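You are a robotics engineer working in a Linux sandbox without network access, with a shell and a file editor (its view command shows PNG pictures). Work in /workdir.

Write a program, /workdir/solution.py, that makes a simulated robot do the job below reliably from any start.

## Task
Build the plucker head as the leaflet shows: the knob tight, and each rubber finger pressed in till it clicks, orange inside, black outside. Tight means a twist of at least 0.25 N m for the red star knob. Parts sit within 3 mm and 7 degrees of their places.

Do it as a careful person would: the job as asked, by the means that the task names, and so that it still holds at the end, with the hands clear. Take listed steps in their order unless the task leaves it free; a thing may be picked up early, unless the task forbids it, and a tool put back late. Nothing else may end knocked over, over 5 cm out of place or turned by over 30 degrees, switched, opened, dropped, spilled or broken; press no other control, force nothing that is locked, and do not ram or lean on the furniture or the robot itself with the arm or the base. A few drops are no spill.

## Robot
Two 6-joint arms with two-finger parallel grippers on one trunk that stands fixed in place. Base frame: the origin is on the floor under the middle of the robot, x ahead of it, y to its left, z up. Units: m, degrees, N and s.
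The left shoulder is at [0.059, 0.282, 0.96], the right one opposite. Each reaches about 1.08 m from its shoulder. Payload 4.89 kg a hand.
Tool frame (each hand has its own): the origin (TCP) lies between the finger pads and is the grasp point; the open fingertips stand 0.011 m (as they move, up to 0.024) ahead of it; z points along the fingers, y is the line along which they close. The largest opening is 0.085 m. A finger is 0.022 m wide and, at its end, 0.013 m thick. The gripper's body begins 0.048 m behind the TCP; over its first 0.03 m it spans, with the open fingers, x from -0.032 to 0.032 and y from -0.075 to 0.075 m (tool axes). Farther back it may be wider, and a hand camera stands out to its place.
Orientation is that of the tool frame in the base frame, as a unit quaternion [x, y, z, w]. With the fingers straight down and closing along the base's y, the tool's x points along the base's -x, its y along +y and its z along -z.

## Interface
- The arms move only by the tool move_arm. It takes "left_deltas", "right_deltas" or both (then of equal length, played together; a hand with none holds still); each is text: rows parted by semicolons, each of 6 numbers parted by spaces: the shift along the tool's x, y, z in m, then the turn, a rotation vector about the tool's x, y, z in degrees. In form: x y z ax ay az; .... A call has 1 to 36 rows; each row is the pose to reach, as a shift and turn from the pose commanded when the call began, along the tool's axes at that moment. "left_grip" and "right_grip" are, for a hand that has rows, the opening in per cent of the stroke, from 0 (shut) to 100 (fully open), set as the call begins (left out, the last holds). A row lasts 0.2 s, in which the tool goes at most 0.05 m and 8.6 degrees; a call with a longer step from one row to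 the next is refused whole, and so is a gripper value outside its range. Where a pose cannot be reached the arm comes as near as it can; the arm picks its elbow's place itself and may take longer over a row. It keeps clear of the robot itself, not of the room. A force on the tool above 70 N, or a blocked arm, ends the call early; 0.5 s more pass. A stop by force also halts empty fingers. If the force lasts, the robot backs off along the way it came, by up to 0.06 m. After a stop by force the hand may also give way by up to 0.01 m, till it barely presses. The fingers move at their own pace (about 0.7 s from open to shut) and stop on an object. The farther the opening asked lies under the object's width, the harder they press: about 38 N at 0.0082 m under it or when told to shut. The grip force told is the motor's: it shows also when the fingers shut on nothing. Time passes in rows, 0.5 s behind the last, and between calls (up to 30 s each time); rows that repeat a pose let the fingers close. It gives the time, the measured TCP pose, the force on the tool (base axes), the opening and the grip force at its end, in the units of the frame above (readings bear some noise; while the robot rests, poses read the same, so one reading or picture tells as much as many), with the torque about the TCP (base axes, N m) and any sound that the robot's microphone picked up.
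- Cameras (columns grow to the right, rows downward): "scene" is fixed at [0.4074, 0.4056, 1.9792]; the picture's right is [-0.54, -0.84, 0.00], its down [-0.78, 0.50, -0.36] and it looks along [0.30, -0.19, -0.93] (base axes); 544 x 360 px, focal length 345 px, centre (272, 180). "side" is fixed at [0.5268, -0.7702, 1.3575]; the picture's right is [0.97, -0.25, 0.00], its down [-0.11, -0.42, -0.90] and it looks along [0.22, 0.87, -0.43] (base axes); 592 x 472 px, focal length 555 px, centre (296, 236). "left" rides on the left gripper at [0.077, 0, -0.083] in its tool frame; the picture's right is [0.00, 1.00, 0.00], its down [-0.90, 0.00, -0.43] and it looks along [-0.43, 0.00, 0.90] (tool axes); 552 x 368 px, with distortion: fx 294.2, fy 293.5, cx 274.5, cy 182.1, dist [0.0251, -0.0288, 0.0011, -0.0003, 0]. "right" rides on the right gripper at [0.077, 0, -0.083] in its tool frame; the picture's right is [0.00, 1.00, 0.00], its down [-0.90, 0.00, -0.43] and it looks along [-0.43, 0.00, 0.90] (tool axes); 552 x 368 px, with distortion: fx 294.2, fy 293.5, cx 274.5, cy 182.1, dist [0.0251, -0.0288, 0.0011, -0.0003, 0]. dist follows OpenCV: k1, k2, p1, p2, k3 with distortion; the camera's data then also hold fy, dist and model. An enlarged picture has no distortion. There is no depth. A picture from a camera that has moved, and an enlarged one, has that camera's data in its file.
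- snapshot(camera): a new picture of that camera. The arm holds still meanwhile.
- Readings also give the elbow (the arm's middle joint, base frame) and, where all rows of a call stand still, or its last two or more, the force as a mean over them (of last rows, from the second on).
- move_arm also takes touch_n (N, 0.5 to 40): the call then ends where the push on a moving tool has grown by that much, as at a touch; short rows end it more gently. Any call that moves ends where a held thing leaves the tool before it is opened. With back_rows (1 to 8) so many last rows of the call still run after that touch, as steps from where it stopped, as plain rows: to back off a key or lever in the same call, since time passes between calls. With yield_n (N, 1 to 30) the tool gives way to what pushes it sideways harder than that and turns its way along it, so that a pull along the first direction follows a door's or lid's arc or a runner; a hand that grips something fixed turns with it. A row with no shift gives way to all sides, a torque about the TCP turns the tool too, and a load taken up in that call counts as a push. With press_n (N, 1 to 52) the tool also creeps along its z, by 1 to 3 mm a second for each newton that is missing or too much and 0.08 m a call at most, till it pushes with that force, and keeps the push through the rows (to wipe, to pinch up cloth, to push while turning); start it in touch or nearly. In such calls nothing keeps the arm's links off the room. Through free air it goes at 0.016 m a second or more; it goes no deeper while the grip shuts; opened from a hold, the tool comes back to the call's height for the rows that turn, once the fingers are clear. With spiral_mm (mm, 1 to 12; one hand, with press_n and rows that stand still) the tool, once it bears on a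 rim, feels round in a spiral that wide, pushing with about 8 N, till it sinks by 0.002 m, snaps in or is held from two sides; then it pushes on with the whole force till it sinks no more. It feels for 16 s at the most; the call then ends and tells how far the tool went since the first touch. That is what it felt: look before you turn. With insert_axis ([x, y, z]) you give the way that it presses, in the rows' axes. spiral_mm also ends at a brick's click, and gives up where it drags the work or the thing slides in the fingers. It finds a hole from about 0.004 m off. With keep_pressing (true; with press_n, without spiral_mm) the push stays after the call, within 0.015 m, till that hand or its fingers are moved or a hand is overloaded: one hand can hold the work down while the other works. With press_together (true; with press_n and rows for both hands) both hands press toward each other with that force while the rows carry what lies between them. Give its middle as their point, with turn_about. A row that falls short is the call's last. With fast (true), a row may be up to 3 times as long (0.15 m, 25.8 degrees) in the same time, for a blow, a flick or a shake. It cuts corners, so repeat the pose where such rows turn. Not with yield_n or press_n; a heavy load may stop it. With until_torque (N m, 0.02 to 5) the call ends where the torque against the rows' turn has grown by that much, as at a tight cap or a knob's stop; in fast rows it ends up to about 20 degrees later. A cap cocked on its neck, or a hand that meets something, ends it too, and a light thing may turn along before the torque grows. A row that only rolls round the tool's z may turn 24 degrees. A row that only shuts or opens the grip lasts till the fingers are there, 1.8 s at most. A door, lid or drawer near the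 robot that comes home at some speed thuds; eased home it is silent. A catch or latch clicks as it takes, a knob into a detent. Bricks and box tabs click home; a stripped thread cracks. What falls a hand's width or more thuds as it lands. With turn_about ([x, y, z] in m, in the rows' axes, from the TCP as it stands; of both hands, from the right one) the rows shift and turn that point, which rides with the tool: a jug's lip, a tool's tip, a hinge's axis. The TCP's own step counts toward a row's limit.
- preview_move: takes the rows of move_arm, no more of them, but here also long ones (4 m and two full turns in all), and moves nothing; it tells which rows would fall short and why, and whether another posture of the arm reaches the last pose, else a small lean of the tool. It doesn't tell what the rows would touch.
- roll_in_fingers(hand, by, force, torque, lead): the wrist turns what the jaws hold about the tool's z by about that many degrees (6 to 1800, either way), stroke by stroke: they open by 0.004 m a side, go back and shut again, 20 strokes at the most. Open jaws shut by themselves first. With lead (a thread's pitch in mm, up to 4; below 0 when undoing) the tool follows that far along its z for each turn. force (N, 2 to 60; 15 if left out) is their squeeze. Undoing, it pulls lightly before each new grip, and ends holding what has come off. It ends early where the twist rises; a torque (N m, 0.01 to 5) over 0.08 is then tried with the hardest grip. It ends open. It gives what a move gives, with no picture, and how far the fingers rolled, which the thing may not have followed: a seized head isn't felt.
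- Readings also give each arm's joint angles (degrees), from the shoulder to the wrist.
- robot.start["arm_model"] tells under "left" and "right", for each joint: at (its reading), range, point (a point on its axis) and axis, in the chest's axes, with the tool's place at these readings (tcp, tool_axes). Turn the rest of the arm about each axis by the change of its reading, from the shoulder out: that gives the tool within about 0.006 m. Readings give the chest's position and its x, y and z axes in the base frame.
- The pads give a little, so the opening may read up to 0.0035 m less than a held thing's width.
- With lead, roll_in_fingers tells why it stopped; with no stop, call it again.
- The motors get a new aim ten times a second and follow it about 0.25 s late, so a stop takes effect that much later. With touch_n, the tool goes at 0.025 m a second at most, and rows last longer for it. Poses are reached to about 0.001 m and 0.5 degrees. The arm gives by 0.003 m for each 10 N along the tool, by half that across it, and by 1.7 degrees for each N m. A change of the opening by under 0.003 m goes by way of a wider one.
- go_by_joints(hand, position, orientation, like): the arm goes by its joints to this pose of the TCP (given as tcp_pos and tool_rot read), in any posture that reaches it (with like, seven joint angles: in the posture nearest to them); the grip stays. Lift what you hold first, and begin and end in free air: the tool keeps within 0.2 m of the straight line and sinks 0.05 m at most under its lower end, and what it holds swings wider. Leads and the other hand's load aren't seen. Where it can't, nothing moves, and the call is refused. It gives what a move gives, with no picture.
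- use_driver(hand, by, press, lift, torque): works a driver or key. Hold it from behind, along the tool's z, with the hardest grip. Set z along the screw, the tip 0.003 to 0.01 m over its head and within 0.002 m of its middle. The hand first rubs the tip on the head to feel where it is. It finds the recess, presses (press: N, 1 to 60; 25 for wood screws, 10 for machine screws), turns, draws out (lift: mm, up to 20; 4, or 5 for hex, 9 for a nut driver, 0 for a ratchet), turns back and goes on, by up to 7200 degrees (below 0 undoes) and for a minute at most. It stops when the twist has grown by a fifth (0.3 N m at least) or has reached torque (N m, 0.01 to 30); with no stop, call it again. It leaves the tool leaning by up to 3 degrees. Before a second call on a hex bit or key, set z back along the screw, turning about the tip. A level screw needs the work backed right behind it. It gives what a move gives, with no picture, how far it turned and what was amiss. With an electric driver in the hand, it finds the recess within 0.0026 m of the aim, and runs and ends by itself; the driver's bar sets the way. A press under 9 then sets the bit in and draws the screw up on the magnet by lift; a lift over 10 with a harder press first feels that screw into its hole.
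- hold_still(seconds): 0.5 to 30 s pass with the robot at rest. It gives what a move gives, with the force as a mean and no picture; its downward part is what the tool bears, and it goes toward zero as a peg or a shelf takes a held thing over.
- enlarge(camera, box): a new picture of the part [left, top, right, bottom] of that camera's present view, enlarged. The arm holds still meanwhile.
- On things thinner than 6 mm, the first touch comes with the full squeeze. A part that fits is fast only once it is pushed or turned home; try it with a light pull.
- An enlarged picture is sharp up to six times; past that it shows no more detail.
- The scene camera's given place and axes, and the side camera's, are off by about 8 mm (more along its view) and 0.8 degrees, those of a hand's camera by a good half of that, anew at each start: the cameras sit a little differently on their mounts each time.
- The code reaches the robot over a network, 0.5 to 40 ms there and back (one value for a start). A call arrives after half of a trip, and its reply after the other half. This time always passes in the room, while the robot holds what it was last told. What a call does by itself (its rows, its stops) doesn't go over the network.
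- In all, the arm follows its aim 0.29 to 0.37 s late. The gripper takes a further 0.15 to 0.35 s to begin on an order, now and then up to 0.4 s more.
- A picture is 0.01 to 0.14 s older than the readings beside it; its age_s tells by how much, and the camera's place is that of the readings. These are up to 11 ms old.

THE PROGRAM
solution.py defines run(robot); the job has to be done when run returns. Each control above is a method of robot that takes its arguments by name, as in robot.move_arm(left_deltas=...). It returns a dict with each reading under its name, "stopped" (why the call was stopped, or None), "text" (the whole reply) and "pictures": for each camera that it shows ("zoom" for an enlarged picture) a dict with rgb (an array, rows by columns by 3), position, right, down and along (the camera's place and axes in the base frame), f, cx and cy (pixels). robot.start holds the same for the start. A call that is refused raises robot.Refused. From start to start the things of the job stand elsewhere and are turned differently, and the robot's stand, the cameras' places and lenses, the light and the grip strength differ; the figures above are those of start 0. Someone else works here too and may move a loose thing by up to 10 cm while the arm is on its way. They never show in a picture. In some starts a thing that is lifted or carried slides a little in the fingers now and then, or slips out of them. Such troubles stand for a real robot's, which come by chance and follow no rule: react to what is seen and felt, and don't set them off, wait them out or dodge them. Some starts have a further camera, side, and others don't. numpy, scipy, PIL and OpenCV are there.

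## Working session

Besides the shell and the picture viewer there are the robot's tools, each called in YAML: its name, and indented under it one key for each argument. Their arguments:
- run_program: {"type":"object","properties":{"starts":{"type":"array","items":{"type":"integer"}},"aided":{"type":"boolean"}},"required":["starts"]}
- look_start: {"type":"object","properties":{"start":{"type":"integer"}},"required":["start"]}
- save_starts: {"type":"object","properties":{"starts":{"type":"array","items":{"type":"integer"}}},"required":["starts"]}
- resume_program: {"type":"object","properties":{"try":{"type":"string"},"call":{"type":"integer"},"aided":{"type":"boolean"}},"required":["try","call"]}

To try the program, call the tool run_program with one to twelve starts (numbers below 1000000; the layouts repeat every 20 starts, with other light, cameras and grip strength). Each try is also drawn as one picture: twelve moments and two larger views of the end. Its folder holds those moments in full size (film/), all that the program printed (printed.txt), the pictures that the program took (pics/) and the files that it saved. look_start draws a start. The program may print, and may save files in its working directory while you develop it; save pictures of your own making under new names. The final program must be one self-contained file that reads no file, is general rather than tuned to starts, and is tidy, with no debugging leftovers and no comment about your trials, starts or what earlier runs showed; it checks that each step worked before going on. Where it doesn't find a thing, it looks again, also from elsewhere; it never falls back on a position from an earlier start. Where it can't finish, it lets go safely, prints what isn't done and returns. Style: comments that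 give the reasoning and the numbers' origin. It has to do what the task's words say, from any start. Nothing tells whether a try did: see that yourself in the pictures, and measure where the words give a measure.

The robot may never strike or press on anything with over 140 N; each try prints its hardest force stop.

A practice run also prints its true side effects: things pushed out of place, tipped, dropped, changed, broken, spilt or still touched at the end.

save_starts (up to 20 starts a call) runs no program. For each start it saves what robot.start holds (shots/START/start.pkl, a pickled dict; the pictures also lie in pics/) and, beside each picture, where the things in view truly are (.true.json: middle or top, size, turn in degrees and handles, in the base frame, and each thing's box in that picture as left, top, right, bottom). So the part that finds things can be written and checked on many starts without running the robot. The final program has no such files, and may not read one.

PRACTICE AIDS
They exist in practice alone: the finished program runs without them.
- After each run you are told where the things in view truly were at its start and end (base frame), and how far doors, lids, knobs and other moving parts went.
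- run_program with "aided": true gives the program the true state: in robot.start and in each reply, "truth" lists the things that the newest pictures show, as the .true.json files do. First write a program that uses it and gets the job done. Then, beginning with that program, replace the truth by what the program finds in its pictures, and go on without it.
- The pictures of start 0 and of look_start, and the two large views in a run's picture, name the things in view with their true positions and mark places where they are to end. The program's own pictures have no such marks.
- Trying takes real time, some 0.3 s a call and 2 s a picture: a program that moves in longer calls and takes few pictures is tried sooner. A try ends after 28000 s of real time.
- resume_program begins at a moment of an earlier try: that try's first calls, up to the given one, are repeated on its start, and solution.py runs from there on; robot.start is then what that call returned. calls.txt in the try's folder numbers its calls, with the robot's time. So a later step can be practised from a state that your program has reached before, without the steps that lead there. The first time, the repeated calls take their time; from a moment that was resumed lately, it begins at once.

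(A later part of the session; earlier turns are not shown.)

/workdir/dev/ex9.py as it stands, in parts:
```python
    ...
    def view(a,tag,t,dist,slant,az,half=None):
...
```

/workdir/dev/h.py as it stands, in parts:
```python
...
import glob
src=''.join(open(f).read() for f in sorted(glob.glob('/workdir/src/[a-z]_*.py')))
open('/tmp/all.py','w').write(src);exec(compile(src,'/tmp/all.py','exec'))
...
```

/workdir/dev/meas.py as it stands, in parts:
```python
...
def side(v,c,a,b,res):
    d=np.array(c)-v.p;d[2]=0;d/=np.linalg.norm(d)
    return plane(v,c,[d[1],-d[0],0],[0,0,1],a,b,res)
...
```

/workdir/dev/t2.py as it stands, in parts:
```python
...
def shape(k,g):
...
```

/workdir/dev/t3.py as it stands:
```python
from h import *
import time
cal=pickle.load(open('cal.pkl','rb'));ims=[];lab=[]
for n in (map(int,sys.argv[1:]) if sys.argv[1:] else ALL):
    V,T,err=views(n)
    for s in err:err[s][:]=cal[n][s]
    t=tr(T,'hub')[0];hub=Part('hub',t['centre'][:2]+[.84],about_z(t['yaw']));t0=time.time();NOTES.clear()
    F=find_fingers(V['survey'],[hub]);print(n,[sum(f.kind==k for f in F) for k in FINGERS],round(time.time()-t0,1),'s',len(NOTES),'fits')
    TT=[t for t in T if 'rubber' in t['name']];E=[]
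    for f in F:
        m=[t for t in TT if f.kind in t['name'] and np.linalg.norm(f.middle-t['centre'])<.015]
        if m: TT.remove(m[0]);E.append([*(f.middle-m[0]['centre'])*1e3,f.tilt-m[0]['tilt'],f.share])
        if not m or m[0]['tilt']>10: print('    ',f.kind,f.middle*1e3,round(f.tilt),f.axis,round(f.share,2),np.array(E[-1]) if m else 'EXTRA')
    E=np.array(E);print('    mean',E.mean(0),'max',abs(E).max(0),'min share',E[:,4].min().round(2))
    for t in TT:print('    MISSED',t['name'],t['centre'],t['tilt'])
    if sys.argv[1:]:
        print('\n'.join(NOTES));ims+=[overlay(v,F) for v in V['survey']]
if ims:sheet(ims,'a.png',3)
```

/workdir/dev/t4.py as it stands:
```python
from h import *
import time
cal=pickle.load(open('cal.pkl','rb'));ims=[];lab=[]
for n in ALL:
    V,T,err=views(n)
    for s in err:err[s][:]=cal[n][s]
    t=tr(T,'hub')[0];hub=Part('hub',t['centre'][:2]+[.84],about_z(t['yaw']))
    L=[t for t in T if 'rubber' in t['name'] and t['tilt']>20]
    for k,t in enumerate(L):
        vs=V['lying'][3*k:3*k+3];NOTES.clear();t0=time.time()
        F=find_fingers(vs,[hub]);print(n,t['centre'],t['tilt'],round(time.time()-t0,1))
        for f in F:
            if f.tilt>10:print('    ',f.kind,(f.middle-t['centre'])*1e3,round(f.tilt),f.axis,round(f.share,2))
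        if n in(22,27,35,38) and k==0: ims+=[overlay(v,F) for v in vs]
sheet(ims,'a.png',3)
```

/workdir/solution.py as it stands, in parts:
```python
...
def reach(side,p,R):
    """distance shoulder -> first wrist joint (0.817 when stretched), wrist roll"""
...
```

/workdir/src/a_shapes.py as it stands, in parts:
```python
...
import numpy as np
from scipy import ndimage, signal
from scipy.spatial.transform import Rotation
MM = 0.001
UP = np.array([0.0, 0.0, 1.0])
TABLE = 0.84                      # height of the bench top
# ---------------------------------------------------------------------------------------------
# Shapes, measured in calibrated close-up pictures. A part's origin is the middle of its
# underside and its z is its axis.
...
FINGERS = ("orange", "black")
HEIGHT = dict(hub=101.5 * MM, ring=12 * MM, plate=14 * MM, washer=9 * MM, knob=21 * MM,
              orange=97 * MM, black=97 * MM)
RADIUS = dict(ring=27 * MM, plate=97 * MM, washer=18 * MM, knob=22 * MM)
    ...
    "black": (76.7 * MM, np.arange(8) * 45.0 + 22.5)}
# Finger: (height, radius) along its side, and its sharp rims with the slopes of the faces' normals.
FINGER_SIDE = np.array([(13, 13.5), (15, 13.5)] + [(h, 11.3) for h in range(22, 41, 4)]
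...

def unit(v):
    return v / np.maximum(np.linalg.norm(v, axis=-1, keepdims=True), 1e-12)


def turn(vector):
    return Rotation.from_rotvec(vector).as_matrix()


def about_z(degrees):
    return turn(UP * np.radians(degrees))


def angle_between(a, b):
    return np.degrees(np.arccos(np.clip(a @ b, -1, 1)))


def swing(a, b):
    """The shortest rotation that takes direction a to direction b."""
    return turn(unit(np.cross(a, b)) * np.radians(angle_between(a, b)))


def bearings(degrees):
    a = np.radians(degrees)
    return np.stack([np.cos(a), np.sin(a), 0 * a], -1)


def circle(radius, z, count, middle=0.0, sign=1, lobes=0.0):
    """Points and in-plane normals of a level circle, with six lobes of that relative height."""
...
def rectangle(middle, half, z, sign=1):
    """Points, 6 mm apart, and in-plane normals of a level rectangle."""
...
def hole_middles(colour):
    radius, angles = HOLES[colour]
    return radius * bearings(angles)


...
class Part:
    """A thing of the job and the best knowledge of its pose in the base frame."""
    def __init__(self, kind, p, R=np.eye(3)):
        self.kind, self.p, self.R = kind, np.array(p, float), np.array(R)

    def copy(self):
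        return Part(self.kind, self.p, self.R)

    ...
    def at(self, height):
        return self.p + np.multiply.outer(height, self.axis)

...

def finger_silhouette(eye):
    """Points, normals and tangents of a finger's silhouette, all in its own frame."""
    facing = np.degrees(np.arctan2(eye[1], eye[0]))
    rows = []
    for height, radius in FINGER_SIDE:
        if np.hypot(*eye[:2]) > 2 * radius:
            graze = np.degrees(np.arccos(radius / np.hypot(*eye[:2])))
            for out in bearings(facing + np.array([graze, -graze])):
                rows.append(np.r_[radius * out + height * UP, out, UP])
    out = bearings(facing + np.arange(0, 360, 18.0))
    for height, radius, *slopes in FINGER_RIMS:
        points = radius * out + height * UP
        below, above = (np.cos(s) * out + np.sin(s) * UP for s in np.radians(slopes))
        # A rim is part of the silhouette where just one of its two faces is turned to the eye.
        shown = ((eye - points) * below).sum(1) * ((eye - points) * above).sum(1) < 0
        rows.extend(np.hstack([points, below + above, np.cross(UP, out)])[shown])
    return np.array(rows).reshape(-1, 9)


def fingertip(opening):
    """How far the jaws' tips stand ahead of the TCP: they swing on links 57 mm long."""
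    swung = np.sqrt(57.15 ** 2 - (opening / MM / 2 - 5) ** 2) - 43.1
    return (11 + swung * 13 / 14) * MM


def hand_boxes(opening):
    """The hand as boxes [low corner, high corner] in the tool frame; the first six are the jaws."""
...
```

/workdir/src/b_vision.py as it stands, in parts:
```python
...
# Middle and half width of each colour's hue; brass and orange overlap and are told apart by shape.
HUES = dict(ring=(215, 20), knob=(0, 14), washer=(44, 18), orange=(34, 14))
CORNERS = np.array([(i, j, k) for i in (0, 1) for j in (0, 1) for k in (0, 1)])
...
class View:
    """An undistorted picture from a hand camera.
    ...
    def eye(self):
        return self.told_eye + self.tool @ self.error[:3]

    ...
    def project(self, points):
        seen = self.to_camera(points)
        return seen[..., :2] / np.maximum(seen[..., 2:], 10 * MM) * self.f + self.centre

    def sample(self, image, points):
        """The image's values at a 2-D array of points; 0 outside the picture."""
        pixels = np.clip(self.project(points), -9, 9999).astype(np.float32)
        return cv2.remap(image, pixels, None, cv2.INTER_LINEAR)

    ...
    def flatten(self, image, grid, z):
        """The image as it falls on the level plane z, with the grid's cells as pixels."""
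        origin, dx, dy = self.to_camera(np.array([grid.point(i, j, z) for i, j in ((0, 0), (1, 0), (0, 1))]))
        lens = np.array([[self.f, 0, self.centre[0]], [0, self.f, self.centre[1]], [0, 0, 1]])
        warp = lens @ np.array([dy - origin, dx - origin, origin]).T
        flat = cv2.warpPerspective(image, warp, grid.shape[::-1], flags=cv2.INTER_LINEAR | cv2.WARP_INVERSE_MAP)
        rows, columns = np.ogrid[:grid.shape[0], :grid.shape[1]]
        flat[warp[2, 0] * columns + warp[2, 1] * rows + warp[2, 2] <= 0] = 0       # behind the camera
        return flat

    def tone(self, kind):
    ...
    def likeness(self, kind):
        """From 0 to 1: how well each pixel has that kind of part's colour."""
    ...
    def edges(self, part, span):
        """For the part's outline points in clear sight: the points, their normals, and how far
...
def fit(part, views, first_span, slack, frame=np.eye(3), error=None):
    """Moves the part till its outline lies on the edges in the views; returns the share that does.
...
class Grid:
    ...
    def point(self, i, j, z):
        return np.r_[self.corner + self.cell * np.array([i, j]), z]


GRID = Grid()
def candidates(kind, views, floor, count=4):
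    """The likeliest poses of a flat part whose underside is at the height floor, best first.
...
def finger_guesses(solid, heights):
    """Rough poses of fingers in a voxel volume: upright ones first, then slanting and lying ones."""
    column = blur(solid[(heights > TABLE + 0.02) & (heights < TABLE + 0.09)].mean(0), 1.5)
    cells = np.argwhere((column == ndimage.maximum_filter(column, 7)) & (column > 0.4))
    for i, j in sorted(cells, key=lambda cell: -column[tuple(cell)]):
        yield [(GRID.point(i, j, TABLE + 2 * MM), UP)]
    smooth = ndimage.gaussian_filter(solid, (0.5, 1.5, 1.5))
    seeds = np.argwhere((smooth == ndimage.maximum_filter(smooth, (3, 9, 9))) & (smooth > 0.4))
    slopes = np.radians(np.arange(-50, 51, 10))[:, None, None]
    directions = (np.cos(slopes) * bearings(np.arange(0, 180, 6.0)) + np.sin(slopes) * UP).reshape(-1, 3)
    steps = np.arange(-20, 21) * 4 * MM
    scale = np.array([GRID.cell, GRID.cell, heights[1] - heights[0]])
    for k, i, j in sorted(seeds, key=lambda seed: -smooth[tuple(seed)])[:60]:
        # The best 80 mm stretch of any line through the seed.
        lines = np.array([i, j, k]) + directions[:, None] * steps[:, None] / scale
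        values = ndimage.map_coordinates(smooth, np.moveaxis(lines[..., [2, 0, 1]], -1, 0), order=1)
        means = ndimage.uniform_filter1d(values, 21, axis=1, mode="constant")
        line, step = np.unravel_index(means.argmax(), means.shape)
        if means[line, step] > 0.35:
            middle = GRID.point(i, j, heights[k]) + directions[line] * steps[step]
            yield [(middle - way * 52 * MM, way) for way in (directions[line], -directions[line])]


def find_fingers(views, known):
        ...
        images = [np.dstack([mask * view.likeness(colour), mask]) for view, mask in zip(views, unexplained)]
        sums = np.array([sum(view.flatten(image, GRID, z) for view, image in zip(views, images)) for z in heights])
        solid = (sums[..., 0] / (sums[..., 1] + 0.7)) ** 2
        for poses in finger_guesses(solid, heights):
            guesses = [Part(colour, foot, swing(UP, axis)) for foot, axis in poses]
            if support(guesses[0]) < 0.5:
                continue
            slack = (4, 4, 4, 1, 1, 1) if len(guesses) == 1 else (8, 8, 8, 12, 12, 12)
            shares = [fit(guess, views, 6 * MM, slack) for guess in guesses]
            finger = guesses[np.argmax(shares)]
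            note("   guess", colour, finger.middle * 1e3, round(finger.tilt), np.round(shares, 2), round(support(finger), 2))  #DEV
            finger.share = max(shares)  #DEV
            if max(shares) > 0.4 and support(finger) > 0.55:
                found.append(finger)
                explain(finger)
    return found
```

View /workdir/pics/a.png

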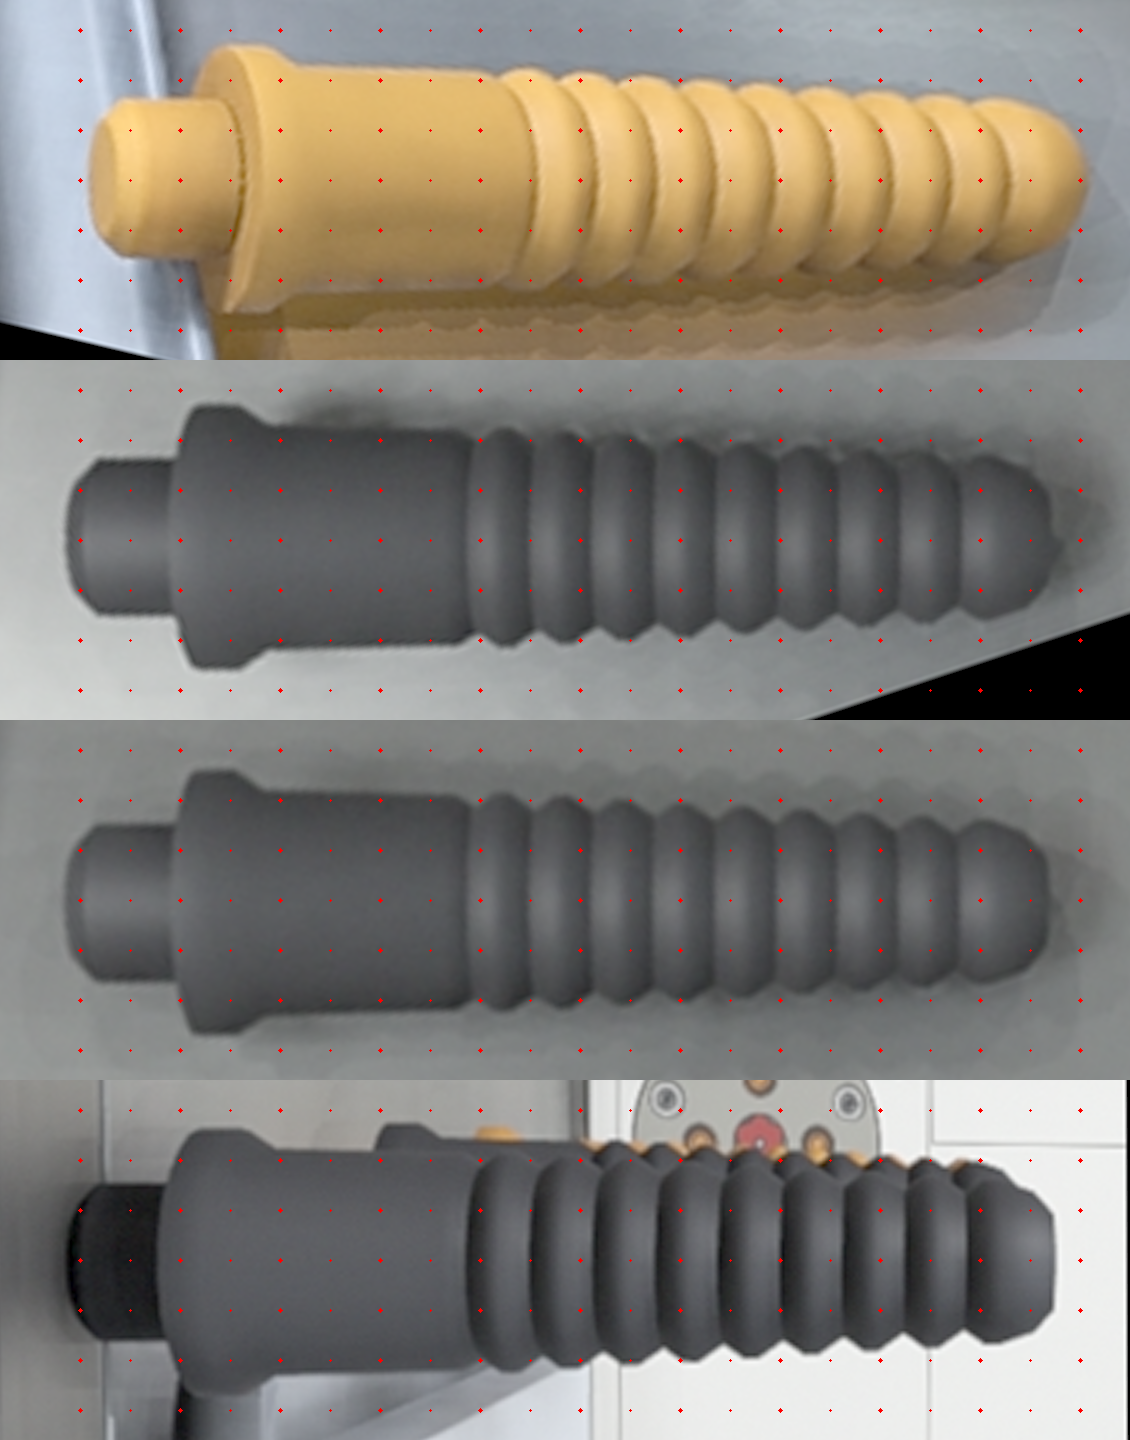

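```bash
cd /workdir/src; python3 - <<'E'
s=open('a_shapes.py').read()
a=s.index('# Finger: (height');b=s.index('def unit(')
s=s[:a]+'''# A finger's profile as (height, radius): stub, collar, shank, the ribs' crests, tip.
PROFILE = np.array([(0, 0), (0.01, 6), (2, 7.8), (11.99, 7.8), (12, 13.2), (16, 13.2), (19, 11.2), (38, 10.7),
                    (43, 10.9), (90.6, 8.1), (94.5, 7), (96.99, 4.7), (97, 0)]) * MM
PROFILE_RIMS = np.array([1, 2, 4, 9, 10, 11])       # corners that can show against the background
PROFILE_SIDES = np.r_[4, 8, 13, 15, 21:38:4, 43:91:5.95] * MM


'''+s[b:]
a=s.index('def finger_silhouette');b=s.index('def fingertip')
s=s[:a]+'''def finger_radius(height):
    return np.interp(height, *PROFILE.T)


def finger_silhouette(eye):
    """Points, normals and tangents of a finger's silhouette, all in its own frame."""
    facing = np.degrees(np.arctan2(eye[1], eye[0]))
    heights = np.repeat(PROFILE_SIDES, 2)[:, None]
    radii = finger_radius(heights)
    graze = np.degrees(np.arccos(np.minimum(radii[:, 0] / np.hypot(*eye[:2]), 1)))
    out = bearings(facing + graze * np.resize([1, -1], len(graze)))
    sides = np.hstack([radii * out + heights * UP, out, 0 * out + UP])

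    rims = np.repeat(PROFILE_RIMS, 20)
    out = bearings(facing + 18.0 * np.arange(len(rims)))
    points = PROFILE[rims, 1:] * out + PROFILE[rims, :1] * UP
    faces = unit(np.diff(PROFILE, axis=0))
    below, above = (faces[k, :1] * out - faces[k, 1:] * UP for k in (rims - 1, rims))
    # A rim is part of the silhouette where just one of its two faces is turned to the eye ...
    shown = ((eye - points) * below).sum(1) * ((eye - points) * above).sum(1) < 0
    rows = np.vstack([sides, np.hstack([points, below + above, np.cross(UP, out)])[shown]])
    # ... and where the line of sight meets no other part of the finger.
    sight = rows[:, None, :3] + unit(eye - rows[:, :3])[:, None] * np.arange(-60, 61, 3)[:, None] * MM
    return rows[(np.hypot(sight[..., 0], sight[..., 1]) > finger_radius(sight[..., 2]) - 0.3 * MM).all(1)]


'''+s[b:]
open('a_shapes.py','w').write(s)
s=open('b_vision.py').read()
s=s.replace("""            yield [(middle - way * 52 * MM, way) for way in (directions[line], -directions[line])]""",
"""            yield [(middle - way * back * MM, way)                  # either end may be the foot
                   for back in (48, 40, 56) for way in (directions[line], -directions[line])]""")
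s=s.replace("""            shares = [fit(guess, views, 6 * MM, slack) for guess in guesses]
""","""            near = [view for view in views if view.sample(view.clear, guesses[0].at(PROFILE_SIDES)[None]).any()]
            shares = [fit(guess, near, 6 * MM, slack) for guess in guesses[:2]]
            if max(shares) > 0.3:
                shares += [fit(guess, near, 6 * MM, slack) for guess in guesses[2:]]
""")
s=s.replace("""        rows, columns = np.ogrid[:grid.shape[0], :grid.shape[1]]
        flat[warp[2, 0] * columns + warp[2, 1] * rows + warp[2, 2] <= 0] = 0       # behind the camera
        return flat
""","""        return flat
""").replace("        flat = cv2.warpPerspective(image, warp, grid.shape[::-1], flags=cv2.INTER_LINEAR | cv2.WARP_INVERSE_MAP)\n        return flat\n","        return cv2.warpPerspective(image, warp, grid.shape[::-1], flags=cv2.INTER_LINEAR | cv2.WARP_INVERSE_MAP)\n")
open('b_vision.py','w').write(s)
E
cd ../dev; python3 t4.py; python3 t3.py | grep -v "orange.* [01] .*EXTRA"
```

```text
22 [0.91, -0.147, 0.855] 98 1.3
     black [ 1.11  1.   -1.64] 98 [ 0.99 -0.01 -0.14] 0.84
24 [0.905, -0.065, 0.87] 74 1.5
     black [-0.18 -0.66  0.04] 75 [0.96 0.   0.27] 0.83
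     black [-79.09 149.11 -25.72] 97 [ 0.05 -0.99 -0.13] 0.46
25 [0.96, -0.158, 0.855] 98 1.3
     black [ 0.75  1.6  -2.59] 98 [ 0.99 -0.01 -0.14] 0.86
27 [0.905, -0.14, 0.87] 74 2.2
     orange [  4.02 -64.97 -14.08] 98 [ 0.99 -0.   -0.15] 0.77
     black [-1.95  0.56  1.81] 74 [ 0.96 -0.    0.27] 0.8
30 [0.934, -0.336, 0.855] 98 1.3
     black [ 0.62 -0.11 -0.68] 98 [ 0.97  0.21 -0.15] 0.89
30 [0.894, -0.148, 0.859] 92 1.8
     black [ 2.35 -3.26 -3.88] 96 [ 0.92  0.37 -0.11] 0.57
31 [0.96, -0.279, 0.855] 98 1.5
     orange [-124.79  -32.02   25.01] 36 [-0.28  0.51  0.81] 0.5
     black [0.25 0.34 0.1 ] 98 [ 0.99 -0.   -0.14] 0.79
31 [0.915, 0.004, 0.854] 98 2.3
     black [-1.2   0.04  1.96] 98 [ 0.36  0.92 -0.14] 0.88
33 [0.945, -0.129, 0.882] 53 2.2
     black [ 1.26 -0.23  0.82] 53 [0.79 0.   0.61] 0.9
35 [0.897, -0.423, 0.851] 94 2.6
     black [-68.08  -3.49   0.9 ] 94 [ 0.03 -1.   -0.07] 0.92
     black [ 1.04 -0.8   1.  ] 93 [-0.09 -0.99 -0.06] 0.92
35 [0.827, -0.426, 0.851] 94 3.9
     black [69.43  3.7  -6.55] 97 [ 0.06  0.99 -0.12] 0.48
     black [1.48 0.04 0.85] 94 [ 0.04 -1.   -0.07] 0.86
38 [0.873, -0.038, 0.851] 94 1.5
     black [ 2.47 -2.98 -2.33] 90 [ 0.69  0.72 -0.  ] 0.5
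     black [-112.82  -30.99   34.36] 38 [ 0.41 -0.46  0.79] 0.52
22 [4, 10] 11.5 s 25 fits
     black [ 910.08 -150.65  851.65] 101 [ 0.97 -0.12 -0.19] 0.55 [ 0.08 -3.65 -3.35  3.16  0.55]
     black [890.82 694.07 872.15] 59 [-0.73 -0.46  0.51] 0.54 EXTRA
     black [ 880.25 -109.8   859.27] 88 [-0.1  -0.99  0.04] 0.4 EXTRA
    mean [ 0.63  0.35 -0.63  0.52  0.82] max [1.29 3.65 3.35 3.16 0.92] min share 0.55
24 [4, 8] 5.2 s 15 fits
     black [906.61 -64.74 868.69] 74 [0.96 0.   0.27] 0.87 [ 1.61  0.26 -1.31  0.49  0.87]
    mean [ 1.51  0.08 -0.87  0.31  0.8 ] max [2.41 0.94 1.43 0.62 0.87] min share 0.74
25 [4, 9] 9.2 s 20 fits
     black [ 959.16 -157.8   854.35] 97 [ 0.99 -0.01 -0.13] 0.81 [-0.84  0.2  -0.65 -0.67  0.81]
     black [972.05 707.85 861.62] 112 [ 0.85  0.37 -0.37] 0.58 EXTRA
    mean [ 0.02  0.87 -0.04  0.53  0.78] max [1.37 2.09 1.95 1.6  0.93] min share 0.66
27 [4, 10] 14.6 s 37 fits
     orange [ 909.3  -205.76  854.35] 98 [ 0.99 -0.01 -0.14] 0.85 EXTRA
     black [ 904.2  -139.77  869.11] 74 [ 0.96 -0.    0.28] 0.89 [-0.8   0.23 -0.89 -0.29  0.89]
     black [1046.07  543.41  912.99] 128 [ 0.77  0.13 -0.62] 0.5 EXTRA
     black [936.49 120.69 903.38] 58 [-0.82 -0.22  0.53] 0.46 EXTRA
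    mean [-0.18  0.27 -0.19  0.14  0.87] max [0.8  0.71 0.91 0.29 0.92] min share 0.82
29 [4, 8] 6.3 s 21 fits
    mean [1.04 0.14 0.24 0.3  0.84] max [1.67 1.06 0.7  0.78 0.94] min share 0.7
30 [4, 10] 8.2 s 24 fits
     black [ 935.28 -335.62  852.19] 97 [ 0.97  0.22 -0.13] 0.87 [ 1.28  0.38 -2.81 -0.57  0.87]
     black [ 894.99 -148.07  857.18] 91 [ 0.89  0.46 -0.02] 0.87 [ 0.99 -0.07 -1.82 -0.83  0.87]
     black [898.3  584.67 876.65] 54 [-0.67 -0.47  0.58] 0.41 EXTRA
     black [954.14  41.49 890.6 ] 62 [-0.73 -0.5   0.47] 0.42 EXTRA
    mean [ 1.02  0.29 -0.81  0.04  0.88] max [1.73 0.75 2.81 0.83 0.95] min share 0.78
31 [4, 9] 7.1 s 20 fits
     black [914.42   2.22 854.09] 98 [ 0.37  0.92 -0.14] 0.8 [-0.58 -1.78  0.09  0.24  0.8 ]
     black [ 955.86 -279.21  854.58] 97 [ 0.99 -0.01 -0.13] 0.76 [-4.14 -0.21 -0.42 -0.66  0.76]
     black [971.74 711.08 862.61] 63 [-0.81 -0.36  0.46] 0.67 EXTRA
    mean [-0.63 -0.32  0.53  0.43  0.73] max [4.14 1.78 2.21 1.7  0.85] min share 0.62
33 [4, 9] 13.5 s 32 fits
     black [ 946.2  -129.62  882.49] 54 [ 0.81 -0.    0.59] 0.89 [ 1.2  -0.62  0.49  1.    0.89]
     black [949.14 666.07 861.21] 113 [ 0.92 -0.05 -0.39] 0.5 EXTRA
    mean [ 1.61 -0.66  0.95  0.33  0.85] max [2.27 1.2  1.91 1.   0.92] min share 0.81
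35 [4, 8] 8.8 s 24 fits
     black [ 829.2  -425.95  851.34] 93 [ 0.02 -1.   -0.06] 0.86 [ 2.2   0.05  0.34 -0.74  0.86]
     black [ 898.2  -422.88  851.31] 93 [-0.11 -0.99 -0.06] 0.93 [ 1.2   0.12  0.31 -0.8   0.93]
    mean [1.85 0.11 0.88 0.18 0.85] max [2.87 0.86 1.93 0.87 0.93] min share 0.77
37 [4, 10] 9.8 s 25 fits
     orange [ 958.92 -309.12  851.3 ] 94 [ 0.64 -0.77 -0.08] 0.69 EXTRA
     black [812.75 209.09 845.49] 90 [-0.29  0.96  0.  ] 0.4 EXTRA
     black [905.26 308.87 849.67] 92 [-0.92 -0.4  -0.03] 0.41 EXTRA
    mean [-0.02  0.8  -0.21  0.25  0.84] max [0.69 1.27 1.26 0.58 0.91] min share 0.71
38 [4, 8] 7.2 s 23 fits
     black [873.44 -37.85 849.89] 94 [ 0.75  0.66 -0.07] 0.7 [ 0.44  0.15 -1.11 -0.27  0.7 ]
    mean [ 0.86 -0.61 -0.47  0.21  0.83] max [1.45 1.16 1.32 0.56 0.9 ] min share 0.7
39 [4, 10] 7.1 s 21 fits
     black [976.72  99.71 874.28] 50 [-0.76 -0.06  0.64] 0.43 EXTRA
     black [944.65  73.92 897.37] 120 [ 0.86  0.03 -0.5 ] 0.42 EXTRA
    mean [-0.17 -1.08 -1.69  0.34  0.8 ] max [1.36 1.66 2.66 0.8  0.86] min share 0.72
```

```bash
cd /workdir/src; cat > c_arm.py <<'E'
# ---------------------------------------------------------------------------------------------
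# Arms
# ---------------------------------------------------------------------------------------------
STROKE = 85 * MM
STILL = np.zeros(6)


class Mishap(Exception):
    """A step did not work out; it is begun again after a new look."""


def leaning(pitch):
    """Tool axes with the fingers down, then pitched towards +x, away from the hand's camera."""
    return turn([0, -np.radians(pitch), 0]) @ np.diag([-1.0, 1.0, -1.0])


def balls_of(part):
    """The part as balls (x, y, z, radius), for keeping the hands clear of it."""
    def ring(radius, z, size):
        points = circle(radius * MM, z * MM, max(1, int(6 * radius / size)))[:, :3]
        return np.c_[points, np.full(len(points), size * MM)]

    if part.kind in FINGERS:
        balls = [ring(0, z, max(finger_radius(z * MM) / MM, 8)) for z in np.linspace(7, 89, 14)]
    elif part.kind == "hub":
        base = rectangle(0.0, (73 * MM, 73 * MM), 7 * MM)[:, :3]
        balls = [np.c_[base, np.full(len(base), 7.5 * MM)], ring(30, 24, 13)]
        balls += [ring(0, z, 12) for z in range(40, 95, 10)]
    elif part.kind == "plate":
        balls = [ring(89, 7, 8), ring(68, 2, 13), ring(45, 2, 13), ring(12, 21, 10)]
    else:
        size = HEIGHT[part.kind] / MM / 2
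        balls = [ring(RADIUS[part.kind] / MM - size, size, size)]
    balls = np.vstack(balls)
    return np.c_[part.p + balls[:, :3] @ part.R.T, balls[:, 3]]


def clearance(p, R, opening, balls):
    """The least gap between the hand and the balls, for a list of tool poses."""
    balls = balls[np.linalg.norm(balls[:, :3] - p.mean(0), axis=1) < 0.3]
    gap = np.full(len(p), 0.1)
    if len(balls):
        local = (balls[:, :3] - p[:, None]) @ R
        for low, high in hand_boxes(opening):
            outside = np.maximum(np.maximum(low - local, local - high), 0)
            gap = np.minimum(gap, (np.linalg.norm(outside, axis=-1) - balls[:, 3]).min(1))
    return gap


def hang(R, boxes):
    """How far the boxes' lowest corner lies under the TCP, for tool axes R."""
    return -(R[..., 2, :] @ boxes[:, CORNERS, range(3)].reshape(-1, 3).T).min(-1)


def between(start, end, step, degrees):
    """Evenly spaced poses after start, up to end."""
    (p0, R0), (p1, R1) = start, end
    vector = Rotation.from_matrix(R0.T @ R1).as_rotvec()
    count = int(max(np.linalg.norm(p1 - p0) / step, np.degrees(np.linalg.norm(vector)) / degrees)) + 1
    return [(p0 + (p1 - p0) * k / count, R0 @ turn(vector * k / count)) for k in range(1, count + 1)]


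class Arm:
    """One arm with its hand and camera. held is the part in the jaws, in the tool frame."""

    def __init__(self, robot, side):
        self.robot, self.side = robot, side
        self.sign = 1 if side == "left" else -1
        self.base = np.array(robot.start["chest position"]) + [0.06, 0.42 * self.sign, 0]
        self.held = None
        self.read(robot.start)
        self.camera = robot.start["pictures"][side]
        self.eye = (np.array(self.camera["position"]) - self.p) @ self.R
        self.sight = self.R.T @ np.array([self.camera[key] for key in ("right", "down", "along")]).T
        self.camera_error, self.calibrated = np.zeros(6), False

    def read(self, reply):
        self.reply = reply
        self.p = np.array(reply[self.side + "_tcp_pos"], float)
        self.R = Rotation.from_quat(reply[self.side + "_tool_rot"]).as_matrix()
        self.opening = reply[self.side + "_opening"]
        self.force = np.array(reply.get(self.side + "_mean force", reply[self.side + "_wrist_force"]), float)

    def posture(self, p, R):
        """For tool poses: the span from shoulder to wrist (0.817 when stretched), the wrist's roll,
        and the sine of the tool's angle out of the arm's plane (the wrist is singular at 1).

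        From the arm model: the last wrist joint is 0.242 behind the TCP and 0.1 from the one
        before it, and the arm's plane passes 0.134 beside the base axis."""
        z = R[..., 2]
        wrist = p - 0.242 * z - self.base
        heading = np.degrees(np.arctan2(wrist[..., 1], wrist[..., 0]) + self.sign * np.arcsin(
            np.minimum(0.134 / np.hypot(wrist[..., 0], wrist[..., 1]), 1)))
        ahead, across = bearings(heading), bearings(heading + 90)
        link = unit(np.cross(z, across))
        wrist = wrist - 0.1 * link
        roll = np.arctan2((np.cross(R[..., 0], link) * z).sum(-1), -(link * R[..., 0]).sum(-1))
        return np.hypot((wrist * ahead).sum(-1), wrist[..., 2]), np.degrees(roll), np.abs((z * across).sum(-1))

    def strain(self, p, R):
        """A cost for tool poses: small for easy ones, infinite for those out of reach."""
        span, roll, sideways = self.posture(p, R)
        cost = (np.maximum(span - 0.78, 0) / 0.012) ** 2 + (roll / 60) ** 2
        return np.where((span < 0.805) & (np.abs(roll) < 150) & (sideways < 0.9), cost, np.inf)

    def heading(self, p):
        return np.degrees(np.arctan2(p[1] - self.base[1], p[0] - self.base[0]))

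    def load(self):
        """The held part in the base frame."""
        return Part(self.held.kind, self.p + self.R @ self.held.p, self.R @ self.held.R)

    def take(self, part):
        self.held = Part(part.kind, (part.p - self.p) @ self.R, self.R.T @ part.R)

    def hang(self, R):
        """How far the hand, or what it holds, reaches under the TCP."""
        depth = hang(R, hand_boxes(0))
        if self.held is not None:
            balls = balls_of(self.held)
            depth = np.maximum(depth, (balls[:, 3] - R[..., 2, :] @ balls[:, :3].T).max(-1))
        return depth

    def call(self, rows, opening=None, **options):
        """One move_arm call. Returns whether it was stopped; a lost part is a mishap."""
        options[self.side + "_deltas"] = "; ".join(" ".join(f"{value:.5f}" for value in row) for row in rows)
        if opening is not None:
            options[self.side + "_grip"] = float(np.clip(100 * opening / STROKE, 0, 100))
        self.read(self.robot.move_arm(**options))
        trace(self, len(rows), {k: v for k, v in options.items() if "deltas" not in k})  #DEV
        if self.held is not None and (self.opening < 8 * MM or "left the" in str(self.reply["stopped"])):
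            kind, self.held = self.held.kind, None
            raise Mishap(f"the {kind} part left the {self.side} hand")
        return bool(self.reply["stopped"])

    def set_jaws(self, opening):
        if opening:
            self.held = None
        self.call([STILL], opening)

    def move(self, *poses, opening=None, step=45 * MM, touch=None):
        """Straight lines through the poses. With touch (N), returns whether a touch ended the move."""
        path = []
        for pose in poses:
            path += between(path[-1] if path else (self.p, self.R), pose, step, 8.2)
        path.append(path[-1])           # a still row, so that the next picture is taken at rest
        options = dict(touch_n=touch) if touch else {}
        for first in range(0, len(path), 36):
            # Rows count from the commanded pose, which the reading matches to 1 mm and 0.5 degrees.
            # A later call therefore begins by repeating the last pose, to take up that difference.
            rows = [np.r_[(p - self.p) @ self.R, Rotation.from_matrix(self.R.T @ R).as_rotvec(degrees=True)]
                    for p, R in path[first:first + 36]]
            if np.linalg.norm(rows[0][:3]) > 49 * MM or np.linalg.norm(rows[0][3:]) > 8.5:
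                return self.move(*path[first:], opening=opening, step=step, touch=touch)
            if self.call(rows, opening, **options):
                if touch:
                    return True
                raise Mishap(f"the {self.side} arm was stopped: {self.reply['stopped']}")
        return False

    def settle(self, p, R, opening=None):
        """Goes to the pose, and once more if the first move ended off it."""
        for _ in range(2):
            self.move((p, R), opening=opening)
            if np.linalg.norm(self.p - p) < 0.9 * MM and Rotation.from_matrix(self.R.T @ R).magnitude() < 0.009:
                return
        if np.linalg.norm(self.p - p) > 4 * MM:
            raise Mishap(f"the {self.side} arm does not reach its aim")

    def travel(self, p, R, ceiling, opening=None):
        """Up, across with everything over the ceiling height, and down to the pose."""
        stops = [(self.p, self.R), (p, R)]
        if abs(self.posture(p, R)[1] - self.posture(self.p, self.R)[1]) > 120:      # turn by way of zero roll
            middle = (self.p + p) / 2
            stops.insert(1, (middle, about_z(self.heading(middle)) @ leaning(20)))

        def raised(pose):
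            return pose[0] + UP * max(0, ceiling + self.hang(pose[1]) - pose[0][2]), pose[1]

        stops = [raised(pose) for pose in stops]
        path = [pose for leg in zip(stops, stops[1:]) for pose in between(*leg, 42 * MM, 8)]
        if stops[0][0][2] > self.p[2] + 1 * MM:
            self.move(stops[0])         # the jaws keep their width till they are clear
        self.move(*map(raised, path), opening=opening)
        if np.linalg.norm(self.p - p) > 5 * MM:
            self.move((p, R))

    def look(self, target=None, radius=None):
        """A picture of a ball round the target, or of all that the camera sees."""
        height, width = self.camera["rgb"].shape[:2]
        half, middle = np.array([width, height]) / 2, np.array([width, height]) / 2
        if target is not None:
            seen = ((target - self.p) @ self.R - self.eye) @ self.sight
            half = half * np.clip(radius / seen[2] * self.camera["f"] / half[1], 1 / 6, 1)
            middle = np.clip(seen[:2] / seen[2] * self.camera["f"] + [self.camera["cx"], self.camera["cy"]],
                             half, 2 * middle - half)
        box = [int(round(value)) for value in np.r_[middle - half, middle + half]]
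        picture = self.robot.enlarge(camera=self.side, box=box)["pictures"]["zoom"]
        view = View(picture, self.p, self.R, self.opening, self.camera_error)
        keep(view, self, picture)  #DEV
        return view

    def look_from(self, target, radius, distance, slant, bearing, ceiling):
        """Looks at the target with about that slant from the vertical and that bearing from the arm's
        own heading; flatter, straighter or from farther off as far as reach and ceiling demand."""
        own_slant = angle_between(self.sight[:, 2], UP)
        choices = []
        for flatter in range(0, 75 - slant, 5):
            for straighter in (0, 0.25, 0.5, 0.75, 1):
                R = about_z(self.heading(target) + bearing * (1 - straighter)) @ leaning(slant + flatter - own_slant)
                farther = np.arange(0, 0.35, 0.02)
                p = target - (self.sight[:, 2] * (distance + farther[:, None]) + self.eye) @ R.T
                good = np.isfinite(self.strain(p, R)) & (self.posture(p, R)[0] < 0.795) \
                    & (p[:, 2] - self.hang(R) > ceiling)
                if good.any():
                    k = good.argmax()
                    choices.append((flatter / 10 + straighter * abs(bearing) / 20 + farther[k] / 0.05, p[k], R))
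        if not choices:
            raise Mishap(f"the {self.side} camera cannot be brought to bear")
        _, p, R = min(choices, key=lambda choice: choice[0])
        self.travel(p, R, ceiling, None if self.held else STROKE)
        return self.look(target, radius) if radius else self.look()

    def measure_load(self):
        """Finds where the held part now sits in the jaws; returns whether its outline was seen."""
        part = self.load()
        view = self.look(part.middle, RADIUS.get(part.kind, 45 * MM) + 15 * MM)
        # The pads fix it along their closing line; it may have slid or swung between them.
        tries = []
        for span, slack in ((3 * MM, (2, 0.7, 2, 2, 4, 4)), (9 * MM, (6, 1, 8, 3, 12, 12))):
            guess = part.copy()
            tries.append((fit(guess, [view], span, slack, frame=self.R), guess))
            if tries[-1][0] > 0.75:
                break
        share, guess = max(tries, key=lambda pair: pair[0])
        note("in hand", part.kind, np.round([t[0] for t in tries], 2), (guess.p - part.p) @ self.R * 1e3, np.degrees(Rotation.from_matrix(guess.R @ part.R.T).as_rotvec() @ self.R))  #DEV
        show(view, [guess])  #DEV
        if share > 0.45:
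            self.take(guess)
        return share > 0.45

    def feel_in(self, newtons, millimetres):
        """Presses the held part straight down, feeling for its seat in a spiral."""
        self.call([STILL] * 3, press_n=newtons, spiral_mm=millimetres, insert_axis=list(-UP @ self.R))

    def heard(self, *sounds):
        return any(line.startswith("heard") and sound in line
                   for line in self.reply["text"].splitlines() for sound in sounds)


E
cat > d_job.py <<'E'
# ---------------------------------------------------------------------------------------------
# The job
# ---------------------------------------------------------------------------------------------
# Per part: its width in the jaws, the height on it where the pads bear, and how far their tips go
# beyond that. The tips stay 2.5 mm or more over whatever the part rests on.
GRIPS = dict(ring=(54, 6, 3), plate=(42, 22, 5), washer=(36, 4.5, 2), knob=(43, 14, 6.5),
             orange=(19, 82, 14), black=(19, 82, 14))
GRIPS = {kind: np.array(values) * MM for kind, values in GRIPS.items()}
SHANK_WIDTH = 22 * MM
SPARE = 15 * MM                   # the jaws come down this much wider than the part
# Per part, over the hub's underside: where its hole meets the first close fit, and its seat.
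STACK = dict(ring=(47 * MM, 35.5 * MM), plate=(75 * MM, 48.5 * MM), washer=(101.5 * MM, 78.5 * MM),
             knob=(101.5 * MM, 95 * MM))
KNOB_HOME = 88 * MM               # the knob's underside when it is screwed down on the washer
KNOB_TORQUE = 0.4                 # N m: well over the 0.25 that counts as tight
THREAD_PITCH = 1.25               # mm, of the M8 stud
STUB = 12 * MM                    # how deep a finger goes into the plate
PITCHES = np.arange(0, 46, 7.5)   # leans of the hand on an upright finger: a leaning hand reaches farther
SPINS = np.array([about_z(yaw) for yaw in range(0, 360, 15)])
UPRIGHT = 12                      # degrees; a finger that tilts more would have toppled


def holds(part, pitches):
    """Tool poses that hold the part by its top, for every pitch and every spin about its axis."""
    width, height, beyond = GRIPS[part.kind]
    R = np.array([part.R @ SPINS @ leaning(pitch) for pitch in pitches]).reshape(-1, 3, 3)
    return part.at(height) - R[..., 2] * (fingertip(width) - beyond), R


def shank_holds(finger):
    """Tool poses that hold a lying finger across its shank and leave its top free, with their costs."""
    level = unit(np.cross(UP, finger.axis))
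    poses = []
    for closing in (level, -level):
        for tip_over in (-30, -15, 0, 15, 30):           # about the finger's axis
            y = turn(finger.axis * np.radians(tip_over)) @ closing
            square = unit(np.cross(y, finger.axis))
            for lean in (-30, -20, -10, 0, 10, 20, 30):  # about the closing line
                z = turn(y * np.radians(lean)) @ square * -np.sign(square[2])
                R = np.array([np.cross(y, z), y, z]).T
                for height in (30, 38):
                    p = finger.at(height * MM) - z * (fingertip(SHANK_WIDTH) - 8 * MM)
                    # Backed off as far as the open jaws need to clear the bench.
                    short = max(0, TABLE + 2 * MM + hang(R, hand_boxes(SHANK_WIDTH + SPARE)[:2]) - p[2]) / -z[2]
                    if short < 4 * MM:
                        poses.append((p - z * short, R, (tip_over / 10) ** 2 + (lean / 20) ** 2 + (height - 30) / 16))
    return tuple(np.array(column) for column in zip(*poses))


class Job:
    """What is known of the bench, and the steps of the leaflet."""

    def __init__(self, robot):
        self.robot = robot
        self.left, self.right = self.arms = Arm(robot, "left"), Arm(robot, "right")
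        self.views, self.surveys = [], 0      # pictures of the last survey; none once they are out of date
        self.parts = {}                       # hub, ring, plate, washer and knob, wherever they are
        self.mounted, self.tight = [], False
        self.fingers, self.seated = [], []    # loose ones, and those in the plate
        self.spots = []                       # level places that things were taken from
        self.tray_rim = np.zeros((0, 4))

    # ---- moving about ------------------------------------------------------------------------
    @property
    def ceiling(self):
        """A height 13 mm over everything on the job's part of the bench."""
        return max([TABLE + 0.11] + [finger.p[2] + HEIGHT[finger.kind] for finger in self.seated]) + 13 * MM

    def park(self, arm):
        p = np.array([0.45, 0.55 * arm.sign, TABLE + 0.31])
        if np.linalg.norm(arm.p - p) > 0.03:
            arm.travel(p, leaning(0), self.ceiling)

    def other(self, arm):
        return self.right if arm is self.left else self.left

    def look_from(self, arm, target, radius, distance, *sides):
        """One picture from each side, given as (slant, bearing)."""
        self.park(self.other(arm))
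        return [arm.look_from(target, radius, distance, *side, self.ceiling) for side in sides]

    def nearest_arm(self, p):
        return min((arm for arm in self.arms if arm.calibrated or arm is self.left),
                   key=lambda arm: np.linalg.norm(p - arm.base))

    # ---- finding things ----------------------------------------------------------------------
    def survey(self, arms):
        """Six wide pictures per arm, along its half of the bench; from other places each time."""
        self.views = []
        for arm in sorted(arms, key=lambda arm: abs(arm.p[1])):
            stations = np.linspace(0.62, -0.04, 6) if arm is self.left else np.linspace(-0.5, 0.08, 6)
            if abs(arm.p[1] - stations[0]) > abs(arm.p[1] - stations[-1]):
                stations = stations[::-1]
            for k, y in enumerate(stations):
                x, slant = (0.86, 25) if (k + self.surveys) % 2 else (0.77, 38)
                target = np.array([x, y + 0.03 * (self.surveys % 3 - 1), TABLE])
                self.views += self.look_from(arm, target, None, 0.42, (slant, round(-0.5 * arm.heading(target))))
        self.surveys += 1

    def calibrate(self, arm, plate, known):
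        """Fits the arm's camera mount, and the plate's pose unless it is known, to the plate's holes."""
        views = self.look_from(arm, plate.middle, 0.115, 0.26, (25, 55), (15, 0), (25, -55), (55, 0))
        before = arm.camera_error.copy()
        for seen in candidates("plate", views[1:2], plate.p[2], 2):
            if known:
                arm.camera_error[:3] += (plate.p - seen.p) @ views[1].tool
                seen = plate.copy()
            slack = (0.2, 0.2, 0.2, 0.05, 0.05, 0.1) if known else (8, 8, 8, 2, 2, 3)
            share = fit(seen, views, 8 * MM, slack, error=arm.camera_error)
            note("calibrate", arm.side, share, seen, arm.camera_error[:3] * 1e3, np.degrees(arm.camera_error[3:]))  #DEV
            if share > 0.75:
                arm.calibrated = True
                return seen
            arm.camera_error[:] = before
        return None

    def inspect(self, part, arm=None):
        """Refines a part's pose from close by; returns the share of its outline that was seen."""
        arm = arm or self.nearest_arm(part.p)
        if part.kind == "hub":
            views = self.look_from(arm, part.at(0.025), 0.11, 0.28, (45, -45), (15, 0), (45, 35))
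            share = fit(part, views, 5 * MM, (6, 6, 4, 0.05, 0.05, 3))
        elif part.kind in FINGERS:
            views = self.look_from(arm, part.middle, 0.08, 0.28, (35, -45), (20, 0), (35, 45))
            twins = [Part(part.kind, part.middle - way * back * MM, swing(UP, way))
                     for way in (part.axis, -part.axis) for back in (48, 41, 55)]
            shares = [fit(twin, views, 5 * MM, (6, 6, 6, 8, 8, 8)) for twin in twins]
            share, part.p, part.R = max(shares), twins[np.argmax(shares)].p, twins[np.argmax(shares)].R
            note(np.round(shares, 2))  #DEV
        else:
            views = self.look_from(arm, part.middle, RADIUS[part.kind] + 0.02, 0.24, (45, 25), (20, -15))
            share = fit(part, views, 6 * MM, (6, 6, 6, 8, 8, 15))
        note("inspect", part, round(share, 2))  #DEV
        [show(view, [part]) for view in views]  #DEV
        return share

    def find(self, kind):
        """Finds the hub or a flat part, on the bench or fallen on the hub; surveys again if need be."""
        self.parts.pop(kind, None)
        floors = [TABLE + 2 * MM]
        if kind not in ("hub", "plate") or "hub" in self.parts:
            floors += [TABLE + height * MM for height in (16, 36, 62, 80)]
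        for attempt in range(3):
            if attempt or not self.views:
                self.survey(self.arms if attempt else [self.left])
            for floor in floors:
                for part in candidates(kind, self.views, floor, 3):
                    if not self.left.calibrated:        # the plate is sought first, for this purpose
                        part = self.calibrate(self.left, part, known=False)
                        found = part is not None
                    else:
                        slack = (6, 6, 6, 0.05, 0.05, 3) if kind == "hub" else (6, 6, 8, 6, 6, 15)
                        rough = fit(part, self.views, 6 * MM, slack)
                        note("rough", part, round(rough, 2))  #DEV
                        found = rough > 0.4 and self.inspect(part) > (0.55 if kind == "hub" else 0.65)
                    if found:
                        self.parts[kind] = part
                        return part
        raise Mishap(f"the {kind} is nowhere to be seen")

    def find_fingers(self, arms):
        if arms:
            self.survey(arms)
        self.fingers = find_fingers(self.views, [self.parts["hub"]] + self.seated)
        note("fingers", *["\n      %s %.2f" % (f, f.share) for f in self.fingers])  #DEV
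        [show(view, self.fingers) for view in self.views]  #DEV

    def find_tray_rim(self):
        """The green tray's rim stands 9 mm over the bench, in the way of jaws that take a flat part."""
        sums = sum(view.flatten(np.dstack([view.clear * view.likeness("tray"), view.clear]), GRID, TABLE + 7 * MM)
                   for view in self.views)
        green = cv2.morphologyEx(np.uint8(sums[..., 0] > 0.5 * sums[..., 1] + 0.2), cv2.MORPH_OPEN, np.ones((3, 3)))
        outlines = cv2.findContours(green, cv2.RETR_EXTERNAL, cv2.CHAIN_APPROX_NONE)[0]
        if outlines:
            middle, size, angle = cv2.minAreaRect(max(outlines, key=cv2.contourArea))
            rim = rectangle(0.0, np.array(size) * GRID.cell / 2 - 3 * MM, 0)[:, :3] @ about_z(90 - angle).T
            self.tray_rim = np.c_[GRID.point(*middle[::-1], TABLE + 4.5 * MM) + rim, np.full(len(rim), 4.5 * MM)]
            note("tray", GRID.point(*middle[::-1], 0) * 1e3, np.array(size) * 2.5, angle)  #DEV

    # ---- choosing how to hold ----------------------------------------------------------------
    def obstacles(self, without=None, more=()):
        things = list(self.parts.values()) + self.fingers + self.seated + list(more)
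        return np.vstack([self.tray_rim] + [balls_of(thing) for thing in things if thing is not without])

    def costs(self, arm, p, R, width, balls, rise):
        """For tool poses: a cost for reach, there and that much higher, and for nearness to things."""
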